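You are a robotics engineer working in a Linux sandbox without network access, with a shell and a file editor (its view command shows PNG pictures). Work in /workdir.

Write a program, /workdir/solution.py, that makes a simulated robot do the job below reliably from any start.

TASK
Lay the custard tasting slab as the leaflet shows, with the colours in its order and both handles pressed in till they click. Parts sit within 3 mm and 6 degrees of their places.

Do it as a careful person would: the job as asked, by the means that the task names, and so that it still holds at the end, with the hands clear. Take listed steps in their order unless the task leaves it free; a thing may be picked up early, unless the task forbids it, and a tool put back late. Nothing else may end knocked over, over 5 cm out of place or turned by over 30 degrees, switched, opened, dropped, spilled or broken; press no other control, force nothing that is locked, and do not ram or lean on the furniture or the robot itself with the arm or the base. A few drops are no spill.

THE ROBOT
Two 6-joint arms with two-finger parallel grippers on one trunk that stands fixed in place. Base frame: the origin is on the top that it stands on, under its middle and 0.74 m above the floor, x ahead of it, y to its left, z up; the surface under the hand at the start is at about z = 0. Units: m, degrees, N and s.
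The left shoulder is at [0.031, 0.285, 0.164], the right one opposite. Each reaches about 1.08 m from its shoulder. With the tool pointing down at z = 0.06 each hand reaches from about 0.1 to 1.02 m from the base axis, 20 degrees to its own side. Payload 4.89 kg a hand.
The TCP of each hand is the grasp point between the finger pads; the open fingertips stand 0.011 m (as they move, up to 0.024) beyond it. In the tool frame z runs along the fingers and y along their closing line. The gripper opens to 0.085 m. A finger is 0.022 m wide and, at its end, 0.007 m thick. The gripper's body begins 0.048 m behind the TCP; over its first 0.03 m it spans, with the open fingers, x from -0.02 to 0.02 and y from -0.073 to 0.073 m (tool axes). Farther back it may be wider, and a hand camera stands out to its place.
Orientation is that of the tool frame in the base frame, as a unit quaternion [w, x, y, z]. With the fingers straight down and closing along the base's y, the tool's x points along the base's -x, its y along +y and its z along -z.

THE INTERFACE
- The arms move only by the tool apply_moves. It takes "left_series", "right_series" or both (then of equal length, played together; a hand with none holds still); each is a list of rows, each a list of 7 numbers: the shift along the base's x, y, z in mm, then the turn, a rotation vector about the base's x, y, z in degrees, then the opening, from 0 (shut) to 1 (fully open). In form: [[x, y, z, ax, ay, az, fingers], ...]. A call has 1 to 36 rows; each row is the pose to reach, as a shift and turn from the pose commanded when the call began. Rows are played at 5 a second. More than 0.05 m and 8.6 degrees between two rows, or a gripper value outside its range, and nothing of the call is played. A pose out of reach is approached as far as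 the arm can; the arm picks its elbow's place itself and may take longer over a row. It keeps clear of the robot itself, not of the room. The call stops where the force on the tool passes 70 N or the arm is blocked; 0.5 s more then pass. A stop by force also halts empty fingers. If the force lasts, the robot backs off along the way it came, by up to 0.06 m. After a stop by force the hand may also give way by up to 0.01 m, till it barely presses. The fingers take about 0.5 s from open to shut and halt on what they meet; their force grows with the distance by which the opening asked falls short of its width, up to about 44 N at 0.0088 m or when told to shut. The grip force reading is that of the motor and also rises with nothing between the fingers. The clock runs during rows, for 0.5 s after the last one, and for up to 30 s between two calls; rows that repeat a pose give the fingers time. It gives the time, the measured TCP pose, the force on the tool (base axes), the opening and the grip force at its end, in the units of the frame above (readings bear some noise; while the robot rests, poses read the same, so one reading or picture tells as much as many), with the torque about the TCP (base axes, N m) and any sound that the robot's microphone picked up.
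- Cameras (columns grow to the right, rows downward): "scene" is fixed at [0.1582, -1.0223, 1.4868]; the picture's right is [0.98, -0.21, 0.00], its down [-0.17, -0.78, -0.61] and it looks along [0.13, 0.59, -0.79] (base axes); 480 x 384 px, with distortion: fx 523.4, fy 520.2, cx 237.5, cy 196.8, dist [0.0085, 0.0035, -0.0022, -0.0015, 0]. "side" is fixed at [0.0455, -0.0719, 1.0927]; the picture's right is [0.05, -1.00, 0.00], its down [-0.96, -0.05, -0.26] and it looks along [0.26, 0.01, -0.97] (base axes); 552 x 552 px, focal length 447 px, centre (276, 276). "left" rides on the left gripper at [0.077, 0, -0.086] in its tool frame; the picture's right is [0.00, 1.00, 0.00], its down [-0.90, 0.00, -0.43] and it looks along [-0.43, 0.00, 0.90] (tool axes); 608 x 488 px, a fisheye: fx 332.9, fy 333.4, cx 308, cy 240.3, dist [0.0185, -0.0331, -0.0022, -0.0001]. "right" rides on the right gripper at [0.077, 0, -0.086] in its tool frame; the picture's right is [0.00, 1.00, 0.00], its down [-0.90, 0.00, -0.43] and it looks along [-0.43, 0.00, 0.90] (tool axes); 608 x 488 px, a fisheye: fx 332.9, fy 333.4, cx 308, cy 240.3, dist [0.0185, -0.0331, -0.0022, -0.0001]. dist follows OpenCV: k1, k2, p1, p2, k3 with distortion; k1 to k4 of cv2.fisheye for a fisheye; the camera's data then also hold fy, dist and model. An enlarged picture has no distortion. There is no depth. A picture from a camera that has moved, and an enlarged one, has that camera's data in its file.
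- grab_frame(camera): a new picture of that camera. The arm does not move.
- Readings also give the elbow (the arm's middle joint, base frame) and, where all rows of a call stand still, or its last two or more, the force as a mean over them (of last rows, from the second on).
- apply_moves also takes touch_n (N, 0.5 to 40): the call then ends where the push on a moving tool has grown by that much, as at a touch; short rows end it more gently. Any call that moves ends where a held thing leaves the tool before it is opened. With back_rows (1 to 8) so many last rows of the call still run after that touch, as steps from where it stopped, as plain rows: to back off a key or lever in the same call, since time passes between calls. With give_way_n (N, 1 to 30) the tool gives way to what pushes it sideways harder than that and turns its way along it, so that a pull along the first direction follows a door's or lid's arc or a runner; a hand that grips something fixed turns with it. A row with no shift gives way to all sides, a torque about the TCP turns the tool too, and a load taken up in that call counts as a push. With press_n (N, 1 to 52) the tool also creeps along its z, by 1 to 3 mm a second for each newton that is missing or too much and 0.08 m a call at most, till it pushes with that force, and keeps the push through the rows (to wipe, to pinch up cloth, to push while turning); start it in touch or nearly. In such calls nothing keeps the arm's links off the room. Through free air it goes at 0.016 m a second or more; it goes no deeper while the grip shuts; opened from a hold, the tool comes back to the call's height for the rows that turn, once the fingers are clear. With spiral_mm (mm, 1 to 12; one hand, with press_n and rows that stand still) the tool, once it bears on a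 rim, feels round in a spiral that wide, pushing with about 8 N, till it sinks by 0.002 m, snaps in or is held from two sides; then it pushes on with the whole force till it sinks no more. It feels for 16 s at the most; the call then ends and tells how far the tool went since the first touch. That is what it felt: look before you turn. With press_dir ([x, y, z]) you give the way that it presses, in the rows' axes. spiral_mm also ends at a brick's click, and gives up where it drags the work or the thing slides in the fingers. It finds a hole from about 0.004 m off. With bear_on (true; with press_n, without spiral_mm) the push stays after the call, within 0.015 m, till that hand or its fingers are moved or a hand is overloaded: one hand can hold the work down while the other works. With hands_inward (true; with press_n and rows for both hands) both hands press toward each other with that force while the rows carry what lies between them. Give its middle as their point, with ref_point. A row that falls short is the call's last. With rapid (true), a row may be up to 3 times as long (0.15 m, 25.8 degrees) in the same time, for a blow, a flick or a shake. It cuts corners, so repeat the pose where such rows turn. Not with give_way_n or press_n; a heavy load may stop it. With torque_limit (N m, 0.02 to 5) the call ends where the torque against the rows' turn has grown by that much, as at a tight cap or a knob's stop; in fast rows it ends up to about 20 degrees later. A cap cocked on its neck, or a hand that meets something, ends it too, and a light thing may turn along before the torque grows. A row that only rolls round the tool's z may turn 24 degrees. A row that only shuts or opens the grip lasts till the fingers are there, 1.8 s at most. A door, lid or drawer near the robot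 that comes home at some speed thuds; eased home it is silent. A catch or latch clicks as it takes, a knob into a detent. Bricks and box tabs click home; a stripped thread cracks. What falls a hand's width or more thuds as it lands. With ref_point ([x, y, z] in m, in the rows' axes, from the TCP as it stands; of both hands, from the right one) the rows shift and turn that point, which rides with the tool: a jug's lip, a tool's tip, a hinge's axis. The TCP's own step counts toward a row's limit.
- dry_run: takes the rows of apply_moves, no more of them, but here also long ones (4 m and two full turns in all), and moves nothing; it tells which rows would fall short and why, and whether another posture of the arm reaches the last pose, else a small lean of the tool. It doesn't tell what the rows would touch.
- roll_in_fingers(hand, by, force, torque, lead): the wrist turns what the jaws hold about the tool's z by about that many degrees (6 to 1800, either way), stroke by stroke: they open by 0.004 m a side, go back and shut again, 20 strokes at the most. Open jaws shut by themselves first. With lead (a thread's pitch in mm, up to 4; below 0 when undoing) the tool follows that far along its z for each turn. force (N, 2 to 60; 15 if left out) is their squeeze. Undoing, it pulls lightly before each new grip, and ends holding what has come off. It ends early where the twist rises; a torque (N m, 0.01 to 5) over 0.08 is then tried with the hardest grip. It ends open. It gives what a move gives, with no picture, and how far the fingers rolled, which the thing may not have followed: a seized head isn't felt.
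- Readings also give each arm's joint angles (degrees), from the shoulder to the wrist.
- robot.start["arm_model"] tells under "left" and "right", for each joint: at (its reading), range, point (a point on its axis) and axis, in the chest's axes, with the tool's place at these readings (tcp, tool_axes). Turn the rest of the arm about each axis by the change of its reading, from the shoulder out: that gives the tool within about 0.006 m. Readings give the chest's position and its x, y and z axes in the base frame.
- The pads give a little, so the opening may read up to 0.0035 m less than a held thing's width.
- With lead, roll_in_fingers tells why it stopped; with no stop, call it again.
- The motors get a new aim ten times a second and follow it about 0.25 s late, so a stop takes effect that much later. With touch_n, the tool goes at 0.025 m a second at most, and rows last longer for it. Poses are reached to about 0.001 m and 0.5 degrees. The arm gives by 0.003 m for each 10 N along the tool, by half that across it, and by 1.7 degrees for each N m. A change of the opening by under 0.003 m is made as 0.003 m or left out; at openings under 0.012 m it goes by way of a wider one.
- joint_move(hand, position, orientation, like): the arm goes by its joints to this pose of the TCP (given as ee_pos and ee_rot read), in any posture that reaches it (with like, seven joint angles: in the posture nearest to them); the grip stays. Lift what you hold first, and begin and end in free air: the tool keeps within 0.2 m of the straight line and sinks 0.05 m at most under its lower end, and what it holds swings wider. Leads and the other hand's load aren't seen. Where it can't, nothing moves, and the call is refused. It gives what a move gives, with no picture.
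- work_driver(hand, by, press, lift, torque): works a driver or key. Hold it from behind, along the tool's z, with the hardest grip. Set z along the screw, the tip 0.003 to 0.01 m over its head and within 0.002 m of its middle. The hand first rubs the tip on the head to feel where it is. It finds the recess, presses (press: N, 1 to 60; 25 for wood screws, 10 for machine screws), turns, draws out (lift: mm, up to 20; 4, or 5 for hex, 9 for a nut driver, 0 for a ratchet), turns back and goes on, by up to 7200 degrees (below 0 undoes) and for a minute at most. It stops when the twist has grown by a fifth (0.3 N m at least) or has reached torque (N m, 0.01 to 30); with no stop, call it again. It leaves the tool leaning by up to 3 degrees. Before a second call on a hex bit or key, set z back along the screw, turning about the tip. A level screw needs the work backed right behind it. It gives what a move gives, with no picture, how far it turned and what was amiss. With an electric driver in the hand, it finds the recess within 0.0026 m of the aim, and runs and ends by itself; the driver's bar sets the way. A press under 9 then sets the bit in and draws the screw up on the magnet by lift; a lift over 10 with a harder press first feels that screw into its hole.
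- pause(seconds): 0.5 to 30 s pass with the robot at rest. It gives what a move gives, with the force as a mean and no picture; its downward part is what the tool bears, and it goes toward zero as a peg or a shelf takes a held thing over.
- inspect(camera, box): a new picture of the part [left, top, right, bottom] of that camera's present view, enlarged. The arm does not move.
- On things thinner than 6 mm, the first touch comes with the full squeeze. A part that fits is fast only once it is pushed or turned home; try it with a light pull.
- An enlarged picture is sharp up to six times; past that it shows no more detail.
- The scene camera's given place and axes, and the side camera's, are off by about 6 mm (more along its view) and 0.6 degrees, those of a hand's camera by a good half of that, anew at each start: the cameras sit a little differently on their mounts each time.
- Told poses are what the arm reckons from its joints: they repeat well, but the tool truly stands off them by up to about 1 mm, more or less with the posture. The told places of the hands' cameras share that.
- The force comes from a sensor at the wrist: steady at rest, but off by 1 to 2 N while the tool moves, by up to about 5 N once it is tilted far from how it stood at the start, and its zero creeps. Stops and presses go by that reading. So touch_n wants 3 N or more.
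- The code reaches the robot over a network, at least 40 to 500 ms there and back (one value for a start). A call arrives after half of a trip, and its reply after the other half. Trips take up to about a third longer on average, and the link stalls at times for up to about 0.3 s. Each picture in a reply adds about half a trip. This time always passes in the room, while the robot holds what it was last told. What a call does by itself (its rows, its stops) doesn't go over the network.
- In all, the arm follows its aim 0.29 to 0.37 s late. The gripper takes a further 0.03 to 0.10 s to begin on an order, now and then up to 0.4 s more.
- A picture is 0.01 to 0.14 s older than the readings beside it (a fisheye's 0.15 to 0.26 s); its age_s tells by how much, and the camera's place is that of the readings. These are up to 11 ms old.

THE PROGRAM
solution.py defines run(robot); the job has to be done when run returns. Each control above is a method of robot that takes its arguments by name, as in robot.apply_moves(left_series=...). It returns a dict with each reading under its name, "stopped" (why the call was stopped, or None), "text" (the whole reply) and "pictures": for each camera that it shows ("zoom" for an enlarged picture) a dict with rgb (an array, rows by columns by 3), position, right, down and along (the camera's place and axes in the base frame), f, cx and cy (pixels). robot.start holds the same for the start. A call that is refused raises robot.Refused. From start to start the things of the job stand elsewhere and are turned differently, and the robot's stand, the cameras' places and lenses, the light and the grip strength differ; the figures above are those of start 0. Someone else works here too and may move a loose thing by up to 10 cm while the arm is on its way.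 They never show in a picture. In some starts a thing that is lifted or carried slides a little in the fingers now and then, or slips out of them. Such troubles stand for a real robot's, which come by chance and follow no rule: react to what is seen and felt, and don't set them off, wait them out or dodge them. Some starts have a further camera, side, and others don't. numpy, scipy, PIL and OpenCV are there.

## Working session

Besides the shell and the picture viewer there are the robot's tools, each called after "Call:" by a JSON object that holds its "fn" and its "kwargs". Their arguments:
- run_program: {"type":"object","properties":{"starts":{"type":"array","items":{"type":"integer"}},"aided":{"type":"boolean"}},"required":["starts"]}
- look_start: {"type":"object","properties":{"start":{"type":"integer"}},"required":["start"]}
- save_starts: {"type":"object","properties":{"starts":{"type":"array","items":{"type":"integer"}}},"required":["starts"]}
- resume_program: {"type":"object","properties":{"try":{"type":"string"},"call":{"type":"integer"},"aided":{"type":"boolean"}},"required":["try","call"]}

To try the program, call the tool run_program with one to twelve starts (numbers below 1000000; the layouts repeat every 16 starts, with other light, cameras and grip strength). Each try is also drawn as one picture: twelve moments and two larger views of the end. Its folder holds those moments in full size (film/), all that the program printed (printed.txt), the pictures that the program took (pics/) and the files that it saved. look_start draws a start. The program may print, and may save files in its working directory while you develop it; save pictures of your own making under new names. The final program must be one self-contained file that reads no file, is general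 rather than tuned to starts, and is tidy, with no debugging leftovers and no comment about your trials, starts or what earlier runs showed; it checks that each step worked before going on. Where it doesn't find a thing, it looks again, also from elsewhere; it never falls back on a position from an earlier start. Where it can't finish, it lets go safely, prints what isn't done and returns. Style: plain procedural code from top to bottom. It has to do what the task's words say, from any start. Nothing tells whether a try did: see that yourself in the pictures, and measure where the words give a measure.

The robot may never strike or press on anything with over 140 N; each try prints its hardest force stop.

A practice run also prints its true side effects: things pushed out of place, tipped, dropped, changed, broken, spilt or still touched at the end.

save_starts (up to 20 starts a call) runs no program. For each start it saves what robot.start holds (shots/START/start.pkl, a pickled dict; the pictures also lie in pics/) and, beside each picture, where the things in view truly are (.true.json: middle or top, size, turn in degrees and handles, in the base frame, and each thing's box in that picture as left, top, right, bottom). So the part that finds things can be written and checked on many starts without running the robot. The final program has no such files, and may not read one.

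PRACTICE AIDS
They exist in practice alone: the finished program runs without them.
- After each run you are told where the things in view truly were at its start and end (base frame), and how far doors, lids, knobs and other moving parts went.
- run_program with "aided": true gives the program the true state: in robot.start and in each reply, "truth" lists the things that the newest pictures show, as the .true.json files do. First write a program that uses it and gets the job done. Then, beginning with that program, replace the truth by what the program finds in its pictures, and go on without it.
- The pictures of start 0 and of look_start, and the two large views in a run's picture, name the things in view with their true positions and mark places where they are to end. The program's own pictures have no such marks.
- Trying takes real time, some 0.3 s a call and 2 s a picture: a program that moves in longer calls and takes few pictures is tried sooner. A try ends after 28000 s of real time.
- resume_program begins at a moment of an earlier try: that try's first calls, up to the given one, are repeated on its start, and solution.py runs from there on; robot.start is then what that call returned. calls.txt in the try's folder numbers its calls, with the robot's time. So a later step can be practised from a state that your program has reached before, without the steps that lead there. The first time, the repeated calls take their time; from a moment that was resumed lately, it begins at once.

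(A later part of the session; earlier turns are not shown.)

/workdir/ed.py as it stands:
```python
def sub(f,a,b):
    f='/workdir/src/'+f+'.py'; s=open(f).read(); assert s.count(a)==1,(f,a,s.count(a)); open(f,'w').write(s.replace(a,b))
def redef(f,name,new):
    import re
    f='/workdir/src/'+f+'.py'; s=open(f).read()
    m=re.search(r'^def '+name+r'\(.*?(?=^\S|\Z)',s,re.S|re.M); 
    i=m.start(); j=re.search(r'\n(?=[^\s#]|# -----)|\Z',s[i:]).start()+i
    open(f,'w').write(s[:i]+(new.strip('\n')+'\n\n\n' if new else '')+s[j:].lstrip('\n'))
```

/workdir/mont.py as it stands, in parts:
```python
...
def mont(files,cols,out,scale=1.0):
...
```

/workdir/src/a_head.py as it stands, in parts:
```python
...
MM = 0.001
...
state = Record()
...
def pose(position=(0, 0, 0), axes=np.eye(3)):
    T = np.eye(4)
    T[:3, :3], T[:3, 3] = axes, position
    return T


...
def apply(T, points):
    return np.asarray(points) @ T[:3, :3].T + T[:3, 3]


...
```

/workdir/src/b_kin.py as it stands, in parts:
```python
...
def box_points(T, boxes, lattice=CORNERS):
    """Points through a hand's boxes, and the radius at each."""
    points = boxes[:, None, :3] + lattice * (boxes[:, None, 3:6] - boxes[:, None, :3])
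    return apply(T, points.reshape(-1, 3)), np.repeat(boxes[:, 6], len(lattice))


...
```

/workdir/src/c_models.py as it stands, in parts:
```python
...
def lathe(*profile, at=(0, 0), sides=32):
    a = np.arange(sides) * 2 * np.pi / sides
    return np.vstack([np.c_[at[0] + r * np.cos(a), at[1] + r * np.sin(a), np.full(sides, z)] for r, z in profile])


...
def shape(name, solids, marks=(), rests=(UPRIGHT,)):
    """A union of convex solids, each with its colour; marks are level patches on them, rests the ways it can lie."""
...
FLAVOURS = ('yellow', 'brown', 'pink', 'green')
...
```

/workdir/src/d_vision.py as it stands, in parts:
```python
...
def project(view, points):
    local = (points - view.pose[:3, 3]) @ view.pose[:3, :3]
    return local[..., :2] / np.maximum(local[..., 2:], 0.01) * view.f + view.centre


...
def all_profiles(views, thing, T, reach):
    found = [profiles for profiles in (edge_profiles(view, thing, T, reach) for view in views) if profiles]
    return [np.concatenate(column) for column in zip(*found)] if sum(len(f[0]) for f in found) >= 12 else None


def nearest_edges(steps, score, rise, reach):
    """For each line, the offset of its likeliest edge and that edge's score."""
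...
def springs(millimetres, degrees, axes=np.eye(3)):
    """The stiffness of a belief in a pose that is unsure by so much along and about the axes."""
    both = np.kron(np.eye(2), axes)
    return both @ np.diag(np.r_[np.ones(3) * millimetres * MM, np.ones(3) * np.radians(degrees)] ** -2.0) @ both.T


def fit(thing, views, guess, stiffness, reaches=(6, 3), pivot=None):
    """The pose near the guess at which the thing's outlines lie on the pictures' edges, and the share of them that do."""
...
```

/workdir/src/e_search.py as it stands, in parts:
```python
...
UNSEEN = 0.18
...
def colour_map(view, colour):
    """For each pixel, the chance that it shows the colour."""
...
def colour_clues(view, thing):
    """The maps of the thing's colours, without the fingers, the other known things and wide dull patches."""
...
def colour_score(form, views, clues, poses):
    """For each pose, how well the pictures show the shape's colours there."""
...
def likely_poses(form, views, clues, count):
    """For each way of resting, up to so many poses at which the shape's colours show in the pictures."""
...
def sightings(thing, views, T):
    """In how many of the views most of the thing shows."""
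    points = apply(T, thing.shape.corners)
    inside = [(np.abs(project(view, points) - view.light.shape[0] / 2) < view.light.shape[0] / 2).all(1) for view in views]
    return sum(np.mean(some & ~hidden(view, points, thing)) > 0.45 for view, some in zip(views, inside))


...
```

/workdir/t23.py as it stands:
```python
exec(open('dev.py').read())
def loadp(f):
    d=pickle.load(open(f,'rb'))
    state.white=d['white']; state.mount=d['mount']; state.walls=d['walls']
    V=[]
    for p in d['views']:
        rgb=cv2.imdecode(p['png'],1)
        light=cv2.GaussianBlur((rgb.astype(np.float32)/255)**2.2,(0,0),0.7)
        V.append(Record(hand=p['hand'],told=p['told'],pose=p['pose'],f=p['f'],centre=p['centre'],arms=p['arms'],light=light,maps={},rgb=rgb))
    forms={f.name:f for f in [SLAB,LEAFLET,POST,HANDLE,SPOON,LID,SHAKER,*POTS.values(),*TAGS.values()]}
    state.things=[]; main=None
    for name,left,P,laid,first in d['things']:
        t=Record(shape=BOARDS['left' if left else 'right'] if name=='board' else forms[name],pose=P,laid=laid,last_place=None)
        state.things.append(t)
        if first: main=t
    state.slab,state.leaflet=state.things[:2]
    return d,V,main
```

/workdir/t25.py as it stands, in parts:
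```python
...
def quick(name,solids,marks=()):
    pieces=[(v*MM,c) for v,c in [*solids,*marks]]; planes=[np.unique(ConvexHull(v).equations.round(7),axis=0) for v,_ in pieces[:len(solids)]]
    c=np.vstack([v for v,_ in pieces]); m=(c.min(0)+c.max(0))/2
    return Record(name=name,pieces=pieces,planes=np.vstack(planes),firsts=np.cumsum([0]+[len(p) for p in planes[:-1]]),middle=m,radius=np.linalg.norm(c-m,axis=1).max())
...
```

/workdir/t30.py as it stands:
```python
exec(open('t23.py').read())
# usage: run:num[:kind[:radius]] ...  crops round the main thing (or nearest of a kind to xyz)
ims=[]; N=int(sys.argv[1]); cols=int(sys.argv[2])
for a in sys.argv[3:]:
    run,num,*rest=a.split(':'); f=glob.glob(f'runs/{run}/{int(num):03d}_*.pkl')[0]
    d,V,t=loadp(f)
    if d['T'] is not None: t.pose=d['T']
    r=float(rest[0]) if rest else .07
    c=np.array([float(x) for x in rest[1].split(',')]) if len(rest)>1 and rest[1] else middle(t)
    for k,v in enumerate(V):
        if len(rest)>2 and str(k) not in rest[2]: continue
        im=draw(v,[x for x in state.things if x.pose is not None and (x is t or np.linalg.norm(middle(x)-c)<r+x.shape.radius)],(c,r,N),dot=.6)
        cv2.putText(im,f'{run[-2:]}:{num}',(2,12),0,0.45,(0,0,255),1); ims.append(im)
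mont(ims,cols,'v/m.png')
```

```bash
cd /workdir; cat t25.py; export OMP_NUM_THREADS=1 OPENBLAS_NUM_THREADS=1; ls runs/013_start58/*pot*.pkl | head -12;  python t30.py 400 4 013_start58:14:0.045 013_start58:15:0.045 013_start58:16:0.045 013_start58:17:0.045 013_start58:18:0.045
```

```text
exec(open('t23.py').read())
def quick(name,solids,marks=()):
    pieces=[(v*MM,c) for v,c in [*solids,*marks]]; planes=[np.unique(ConvexHull(v).equations.round(7),axis=0) for v,_ in pieces[:len(solids)]]
    c=np.vstack([v for v,_ in pieces]); m=(c.min(0)+c.max(0))/2
    return Record(name=name,pieces=pieces,planes=np.vstack(planes),firsts=np.cumsum([0]+[len(p) for p in planes[:-1]]),middle=m,radius=np.linalg.norm(c-m,axis=1).max())
names='r top r2 top2 rs y0 depth a b z0 tilt rim taper'.split()
def make(p):
    r,top,r2,top2,rs,y0,depth,a,b,z0,tilt,rim,taper=p
    bowl=lathe((1,0),(1,rim),(.8,rim+.4*depth),(.5,rim+.78*depth),(.15,rim+depth),sides=24)[:,[0,2,1]]*(a,1,b)
    bowl=apply(shift(0,y0,z0)@turn(X,tilt*4),bowl)
    return quick('spoon',[(lathe((r+taper-1,-54.5),(r+taper,-53.5),(r,top),(r2,top2),sides=16),'brown'),(lathe((rs,top2),(rs,27.5),sides=8),'steel'),(bowl,'steel')])
p=np.array([4.4,5.5,3,7,1.3,0.3,3,10.5,14.8,40.3,1,0.6,0])
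cases=[]
R='runs/012_start16/'
def env(): return dict(state.mount),dict(state.white),list(state.things)
d,V,t=loadp(R+'002_survey_slab.pkl')
for k,t in enumerate([t for t in state.things if t.shape is SPOON]):
    if t.pose[2,1]>0: t.pose=t.pose@turn(Z,180)
    cases.append((env(),t,V,1,'survey%d'%k))
for n,flip in (('055_hold',0),('060_hold',1),('064_hold',1),('069_hold',1),('058_done',0),('062_done',1),('067_done',1),('071_done',1),('054_pre',0),('059_pre',1)):
    d,V,t=loadp(R+n+'_spoon.pkl'); t.pose=d['T']@turn(Z,180*flip)
    cases.append((env(),t,V,1.5 if 'done' in n else 1 if 'hold' in n else 0.3,n))
T0=[c[1].pose.copy() for c in cases]
def cost(p,keep=False,wide=False):
    tot=w=0; form=make(p); out=[]
    for e,t,W,wt,n in cases:
        state.mount,state.white,state.things=e; old=t.shape; t.shape=form
        st=springs(2,(3,3,20),t.pose[:3,:3])
        if wide: T,q=max((fit(t,W,t.pose@turn(Z,a),st,(2,)) for a in (-20,-10,0,10,20)),key=lambda x:x[1])
        else: T,q=fit(t,W,t.pose,st,())
        pr=all_profiles(W,t,T,1.2*MM); o,sc=nearest_edges(*pr[2:],1.2*MM); tot+=wt*np.mean(np.minimum(np.abs(o)/MM,.7)**2); w+=wt; t.shape=old
        if keep: t.pose=T; out.append((n,round(q,2)))
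    if keep: print(out)
    return tot/w
if __name__=='__main__':
    cost(p,True,True); c0=cost(p,True); print(c0)
    for dd in (.6,.3,.15):
        for i in range(len(p)):
            for sg in (1,-1):
                moved=False
                while True:
                    q=p.copy(); q[i]+=sg*dd
                    try: c=cost(q)
                    except Exception: break
                    if c<c0-2e-4: p,c0,moved=q,c,True
                    else: break
                if moved: break
        cost(p,True,True); c0=cost(p,True); print(dict(zip(names,p.round(2))),c0,flush=True)
    ims=[]
    for (e,t,W,wt,n),A in zip(cases,T0):
        state.mount,state.white,state.things=e; t.shape=make(p)
        print(n,np.round(difference(np.eye(4),inverse(A)@t.pose)[1],1),'x axis',np.round(t.pose[:3,0],3),'yaw',round(np.degrees(np.arctan2(t.pose[1,0],t.pose[0,0])),1),np.round(t.pose[:3,3],4))
        for v in W[:2]: ims.append(draw(v,[t],(apply(t.pose,(0,0,.034)),.026,240),dot=.7))
    mont(ims,6,'v/m.png')
runs/013_start58/013_pre_yellow_pot.pkl
runs/013_start58/014_hold_yellow_pot.pkl
runs/013_start58/015_done_yellow_pot.pkl
runs/013_start58/016_pre_brown_pot.pkl
runs/013_start58/017_hold_brown_pot.pkl
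runs/013_start58/018_done_brown_pot.pkl
runs/013_start58/019_pre_pink_pot.pkl
runs/013_start58/020_hold_pink_pot.pkl
runs/013_start58/021_done_pink_pot.pkl
runs/013_start58/022_pre_pink_pot.pkl
runs/013_start58/024_pre_pink_pot.pkl
runs/013_start58/025_hold_pink_pot.pkl
```

View /workdir/v/m.png

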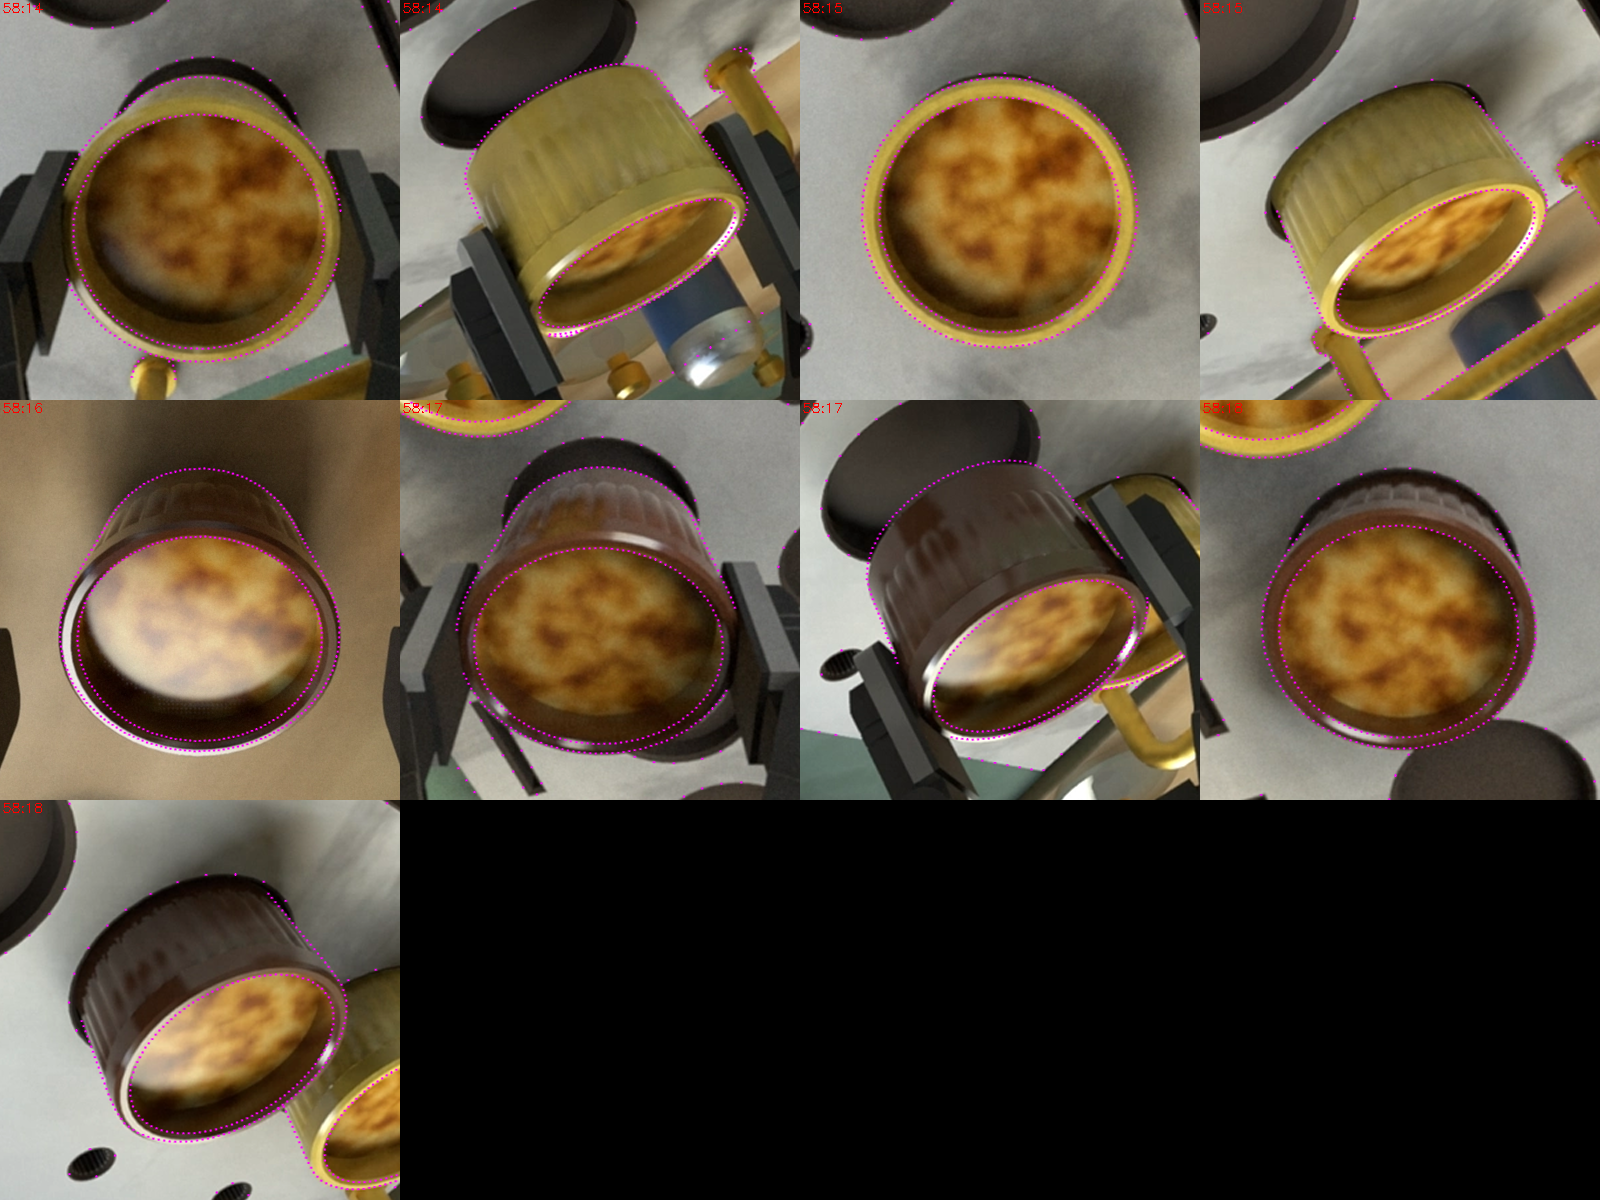

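```bash
cd /workdir; export OMP_NUM_THREADS=1 OPENBLAS_NUM_THREADS=1; cat > t34.py <<'E'
exec(open('t25.py').read().split("names=")[0])
names='rfoot zfoot rlow rhigh zband rband zch rtop rin'.split()
def make(p,c):
    rfoot,zfoot,rlow,rhigh,zband,rband,zch,rtop,rin=p
    return quick(c+' pot',[(lathe((rfoot,0),(rlow,zfoot),(rhigh,zband)),c),(lathe((rband,zband),(rband,zch),(rtop,36)),c)],[(lathe((rin,36)),'custard')])
p=np.array([24,2.5,25.5,26.7,28,28,35,27.2,24.5])
cases=[]
def env(): return dict(state.mount),dict(state.white),list(state.things)
fs=[f for r in (58,52,55,49,56,59) for f in sorted(glob.glob(f'runs/013_start{r}/*_pot.pkl'))]
fs=[f for i,f in enumerate(fs) if i%4==1][:18]
for f in fs:
    d,V,t=loadp(f)
    if d['T'] is not None: t.pose=d['T']
    cases.append((env(),t,V,1 if len(V)>1 else .4,f[14:28]))
def cost(p,keep=False,wide=False):
    tot=w=0; forms={c:make(p,c) for c in FLAVOURS}; out=[]
    for e,t,W,wt,n in cases:
        state.mount,state.white,state.things=e; old=t.shape; t.shape=forms[old.name.split()[0]]
        T,q=fit(t,W,t.pose,springs(2,2),(2,) if wide else ())
        pr=all_profiles(W,t,T,1.2*MM); o,sc=nearest_edges(*pr[2:],1.2*MM); tot+=wt*np.mean(np.minimum(np.abs(o)/MM,.7)**2); w+=wt; t.shape=old
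        if keep: t.pose=T; out.append(round(q,2))
    if keep: print(out)
    return tot/w
print([round(fit(t,W,t.pose,springs(2,2),())[1],2) for e,t,W,wt,n in cases if not setattr(state,'things',e[2]) and not setattr(state,'white',e[1])])
cost(p,True,True); c0=cost(p,True); print(c0)
for dd in (.6,.3,.15):
    for i in range(len(p)):
        for sg in (1,-1):
            moved=False
            while True:
                q=p.copy(); q[i]+=sg*dd*(2 if names[i][0]=='z' else 1)
                try: c=cost(q)
                except Exception: break
                if c<c0-2e-4: p,c0,moved=q,c,True
                else: break
            if moved: break
    cost(p,True,True); c0=cost(p,True); print(dict(zip(names,p.round(2).tolist())),c0,flush=True)
E
(python t34.py > t34.out 2>&1 &); cp -r src src_bak3; grep -E 'plan|MISHAP|pic' runs/013_start54/log.txt | tail -14 | cut -c1-120
```

```text
1047 1370 MISHAP spoon at -58 mm the spoon has shifted in the hand
1064 1383 MISHAP spoon at -58 mm the spoon cannot be laid as it is held
1091 1401    pic 069_survey_slab
1115 1420    pic 070_survey_slab
1137 1438    pic 071_survey_slab
1163 1464    pic 072_survey_slab
1191 1489    pic 073_survey_slab
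1210 1506    pic 074_survey_slab
1231 1526    pic 075_survey_slab
1259 1548    pic 076_survey_slab
1282 1566    pic 077_survey_slab
1309 1586    pic 078_survey_slab
1332 1603    pic 079_survey_slab
1332 1603 MISHAP spoon at -58 mm no spoon was found
```

```bash
cd /workdir; export OMP_NUM_THREADS=1 OPENBLAS_NUM_THREADS=1; python - <<'E'
import cv2
im=cv2.imread('runs/013_start54/069_survey_slab.jpg'); print(im.shape); cv2.imwrite('v/m.png',cv2.resize(im[:,:608*3],None,fx=.8,fy=.8))
E
grep -n -i spoon runs/013_start54/printed.txt | tail -3; tail -5 runs/013_start54/calls.txt | cut -c1-200
```

```text
(608, 3040, 3)
7:spoon at -58 mm: no spoon was found
8:Stopping: no spoon was found
9:Not done: spoon at -58 mm, spoon at 58 mm, spoon at 115 mm
716 1331.6 s inspect
717 1338.3 s apply_moves
718 1339.6 s apply_moves
719 1345.0 s apply_moves
720 1346.3 s apply_moves
```

View /workdir/v/m.png

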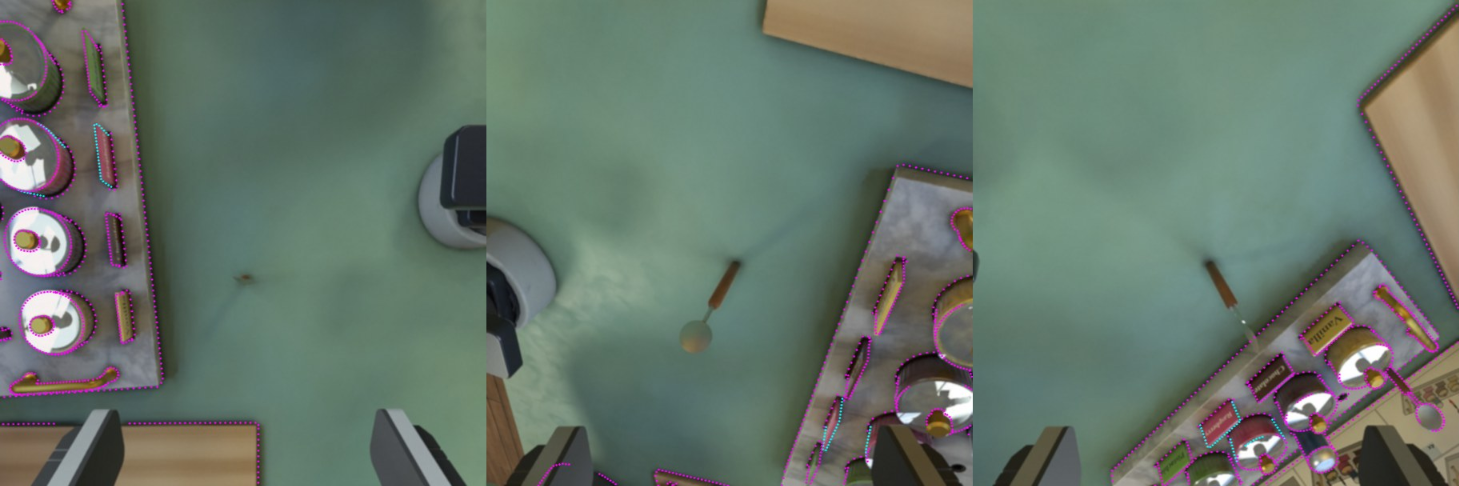

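```bash
cd /workdir; export OMP_NUM_THREADS=1 OPENBLAS_NUM_THREADS=1; cat > t35.py <<'E'
exec(open('t23.py').read())
def dbg(f,kind):
    d,V,_=loadp(f)
    thing=[t for t in state.things if t.shape.name==kind and t.pose is None][0]; form=thing.shape
    clues=[colour_clues(v,thing) for v in V]
    for guess in likely_poses(form,V,clues,3):
        T,s=fit(thing,V,guess,springs(5,12),(8,3))
        print(apply(guess,form.middle).round(3),guess[2,:3].round(2),'c0',colour_score(form,V,clues,guess[None]).round(2),'->',apply(T,form.middle).round(3),T[2,:3].round(2),round(s,2),colour_score(form,V,clues,T[None]).round(2),sightings(thing,V,T))
    return V,clues,thing
if __name__=='__main__':
    V,clues,thing=dbg(sys.argv[1],sys.argv[2])
    mont([np.uint8(np.dstack([c[k] for k in (list(c)*3)[:3]])*255)[::2,::2] for c in clues],5,'v/m.png')
E
python t35.py runs/013_start54/069_survey_slab.pkl spoon; cat t34.out
```

```text
[0.86, 0.87, 0.72, 0.83, 0.94, 0.9, 1.0, 0.87, 0.85, 0.92, 0.76, 0.86, 0.9, 0.86, 0.77, 0.91, 0.9, 0.71]
[0.88, 0.87, 0.68, 0.88, 0.94, 0.89, 1.0, 0.88, 0.82, 0.91, 0.85, 0.82, 0.89, 0.88, 0.78, 0.92, 0.9, 0.72]
[0.87, 0.88, 0.68, 0.88, 0.94, 0.89, 1.0, 0.88, 0.82, 0.91, 0.84, 0.82, 0.9, 0.89, 0.76, 0.92, 0.9, 0.72]
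0.11147182630369092
[0.88, 0.88, 0.73, 0.93, 0.94, 0.88, 1.0, 0.87, 0.9, 0.95, 0.92, 0.85, 0.93, 0.92, 0.77, 0.92, 0.89, 0.68]
[0.88, 0.87, 0.71, 0.94, 0.94, 0.88, 1.0, 0.88, 0.9, 0.94, 0.93, 0.86, 0.93, 0.92, 0.76, 0.91, 0.89, 0.67]
{'rfoot': 23.4, 'zfoot': 1.3, 'rlow': 25.5, 'rhigh': 26.7, 'zband': 36.4, 'rband': 28.0, 'zch': 35.0, 'rtop': 27.2, 'rin': 24.5} 0.09296593436429638
```

View /workdir/v/m.png

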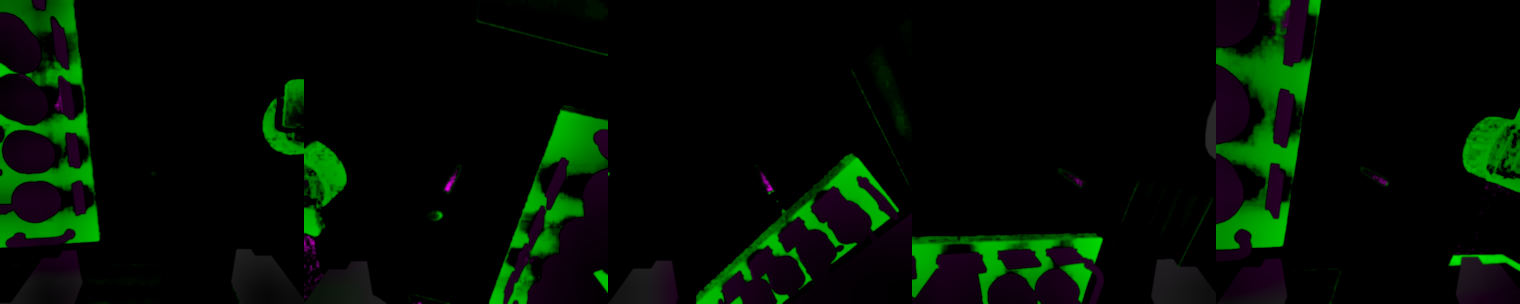

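```bash
cd /workdir; export OMP_NUM_THREADS=1 OPENBLAS_NUM_THREADS=1; cat > e1.py <<'E'
from ed import *
redef('e_search','colour_clues','''
def painted(view, solids):
    """The pixels that convex solids cover."""
    mask = np.zeros(view.light.shape[:2], np.uint8)
    for vertices in solids:
        if ((vertices - view.pose[:3, 3]) @ view.pose[:3, 2] > 0.01).all():
            cv2.fillConvexPoly(mask, cv2.convexHull(np.int32(project(view, vertices).round())), 1)
    return cv2.dilate(mask, np.ones((3, 3))) > 0


def colour_clues(view, thing):
    """The maps of the thing's colours outside the fingers and the known things.

    Dull colours take on what is round them, so for them any small patch that is unlike its ground counts a little.
    """
    arm = view.arms[view.hand]
    known = [(apply(other.pose, vertices), colour) for other in state.things if other is not thing and other.pose is not None
             for vertices, colour in other.shape.pieces]
    explained = painted(view, np.split(box_points(arm.pose, arm.boxes[:8])[0], 8)
                        + [vertices for vertices, colour in known if colour not in ('marble', 'wood', 'fixture')])
    ground = colour_map(view, 'table')
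    for surface_colour in ('wood', 'marble'):
        covered = painted(view, [vertices for vertices, colour in known if colour == surface_colour])
        ground = np.maximum(ground, covered * colour_map(view, surface_colour))
    clues, around = {}, (int(0.12 / view.pose[2, 3] * view.f),) * 2
    for colour in thing.shape.probes:
        dull = colour in ('brown', 'blue', 'steel')
        chance = np.maximum(colour_map(view, colour), (1 - ground) * 0.55 * (dull and thing.last_place is not None))
        chance = cv2.GaussianBlur(np.where(explained, np.float32(UNSEEN), chance), (0, 0), 1.5)
        clues[colour] = np.maximum(chance - cv2.blur(chance, around), 0) if dull else chance
    return clues
''')
E
python e1.py; sed -i 's/form=thing.shape$/form=thing.shape; thing.last_place=np.zeros(3)/' t35.py; python t35.py runs/013_start54/069_survey_slab.pkl spoon; tail -1 t34.out
```

```text
[0.316 0.141 0.011] [ 0.11 -0.99  0.05] c0 [0.37] -> [0.318 0.135 0.005] [ 0.21 -0.98  0.01] 0.81 [0.37] 0
[0.316 0.103 0.016] [-0.03 -1.    0.02] c0 [0.34] -> [0.317 0.1   0.015] [ 0.17 -0.97  0.17] 0.53 [0.33] 4
[0.315 0.124 0.014] [-0.02 -1.    0.09] c0 [0.32] -> [0.318 0.118 0.015] [-0.07 -0.98  0.17] 0.58 [0.31] 4
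[0.221 0.08  0.058] [-0.01  0.02  1.  ] c0 [0.32] -> [0.22  0.08  0.055] [-0.01 -0.    1.  ] 0.82 [0.3] 5
[0.314 0.135 0.051] [ 0.18 -0.27  0.95] c0 [0.26] -> [0.323 0.135 0.058] [ 0.19 -0.2   0.96] 0.49 [0.15] 5
{'rfoot': 23.1, 'zfoot': 1.9, 'rlow': 25.5, 'rhigh': 27.0, 'zband': 35.8, 'rband': 28.0, 'zch': 35.3, 'rtop': 28.1, 'rin': 24.5} 0.08228224356445854
```

View /workdir/v/m.png

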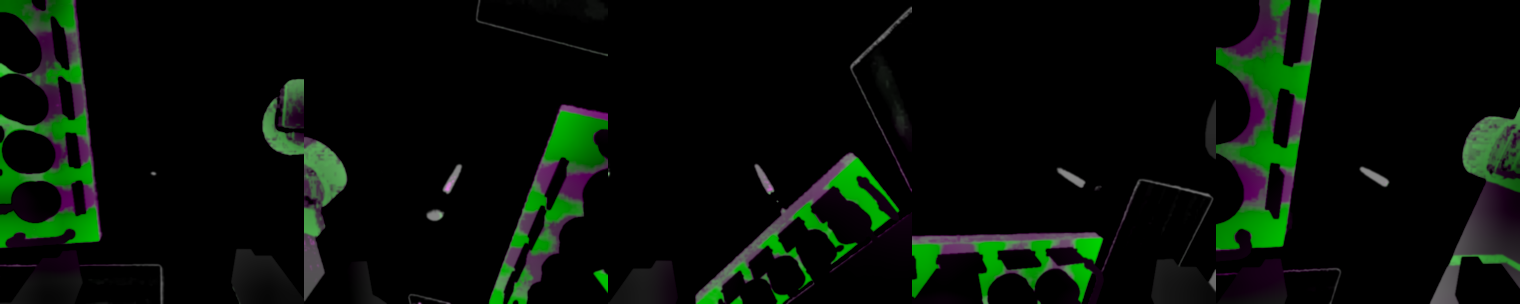

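```bash
cd /workdir; export OMP_NUM_THREADS=1 OPENBLAS_NUM_THREADS=1; cat > e1.py <<'E'
from ed import *
redef('e_search','colour_clues','''
def colour_clues(view, thing):
    """The maps of the thing's colours outside the fingers and the known things.

    Dull colours take on the table's green, so for them any small patch that stands out from it counts a little.
    """
    arm = view.arms[view.hand]
    known = [(apply(other.pose, vertices), colour) for other in state.things if other is not thing and other.pose is not None
             for vertices, colour in other.shape.pieces]
    explained = painted(view, np.split(box_points(arm.pose, arm.boxes[:8])[0], 8)
                        + [vertices for vertices, colour in known if colour not in ('marble', 'wood', 'fixture')])
    bare = ~painted(view, [vertices for vertices, colour in known if colour in ('marble', 'wood')])
    foreign = (1 - colour_map(view, 'table')) * cv2.erode(np.uint8(bare), np.ones((5, 5))) * (thing.last_place is not None)
    clues, around = {}, (int(0.12 / view.pose[2, 3] * view.f),) * 2
    for colour in thing.shape.probes:
        dull = colour in ('brown', 'blue', 'steel')
        chance = np.maximum(colour_map(view, colour), 0.65 * foreign * dull)
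        chance = cv2.GaussianBlur(np.where(explained, np.float32(UNSEEN), chance), (0, 0), 1.5)
        clues[colour] = np.maximum(chance - cv2.blur(chance, around), 0) if dull else chance
    return clues
''')
E
python e1.py; python t35.py runs/013_start54/069_survey_slab.pkl spoon; tail -3 t34.out
```

```text
[0.436 0.694 0.007] [ 0.02 -0.99  0.1 ] c0 [0.31] -> [0.436 0.692 0.001] [ 0.04 -0.96  0.26] 0.69 [0.28] 1
[0.426 0.664 0.018] [ 0.02 -0.99  0.13] c0 [0.3] -> [0.426 0.664 0.018] [ 0.02 -0.99  0.13] 0.0 [0.3] 1
[0.422 0.635 0.029] [ 0.   -0.99  0.14] c0 [0.3] -> [0.424 0.632 0.022] [-0.1  -0.95  0.3 ] 0.52 [0.24] 1
[0.221 0.078 0.059] [-0.01 -0.03  1.  ] c0 [0.39] -> [0.22  0.08  0.056] [ 0.01 -0.    1.  ] 0.69 [0.37] 5
[0.451 0.685 0.058] [-0.03 -0.02  1.  ] c0 [0.24] -> [0.451 0.685 0.058] [-0.03 -0.02  1.  ] 0.0 [0.24] 0
[0.438 0.662 0.061] [-0.03  0.    1.  ] c0 [0.23] -> [0.438 0.662 0.061] [-0.03  0.    1.  ] 0.0 [0.23] 0
[0.88, 0.91, 0.72, 0.88, 0.94, 0.88, 1.0, 0.88, 0.9, 0.94, 0.92, 0.89, 0.93, 0.91, 0.86, 0.92, 0.91, 0.69]
[0.88, 0.91, 0.73, 0.88, 0.94, 0.88, 1.0, 0.88, 0.9, 0.94, 0.92, 0.89, 0.93, 0.91, 0.86, 0.92, 0.91, 0.69]
{'rfoot': 23.1, 'zfoot': 1.9, 'rlow': 25.5, 'rhigh': 27.0, 'zband': 35.8, 'rband': 28.0, 'zch': 35.3, 'rtop': 28.1, 'rin': 24.5} 0.08228224356445854
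```

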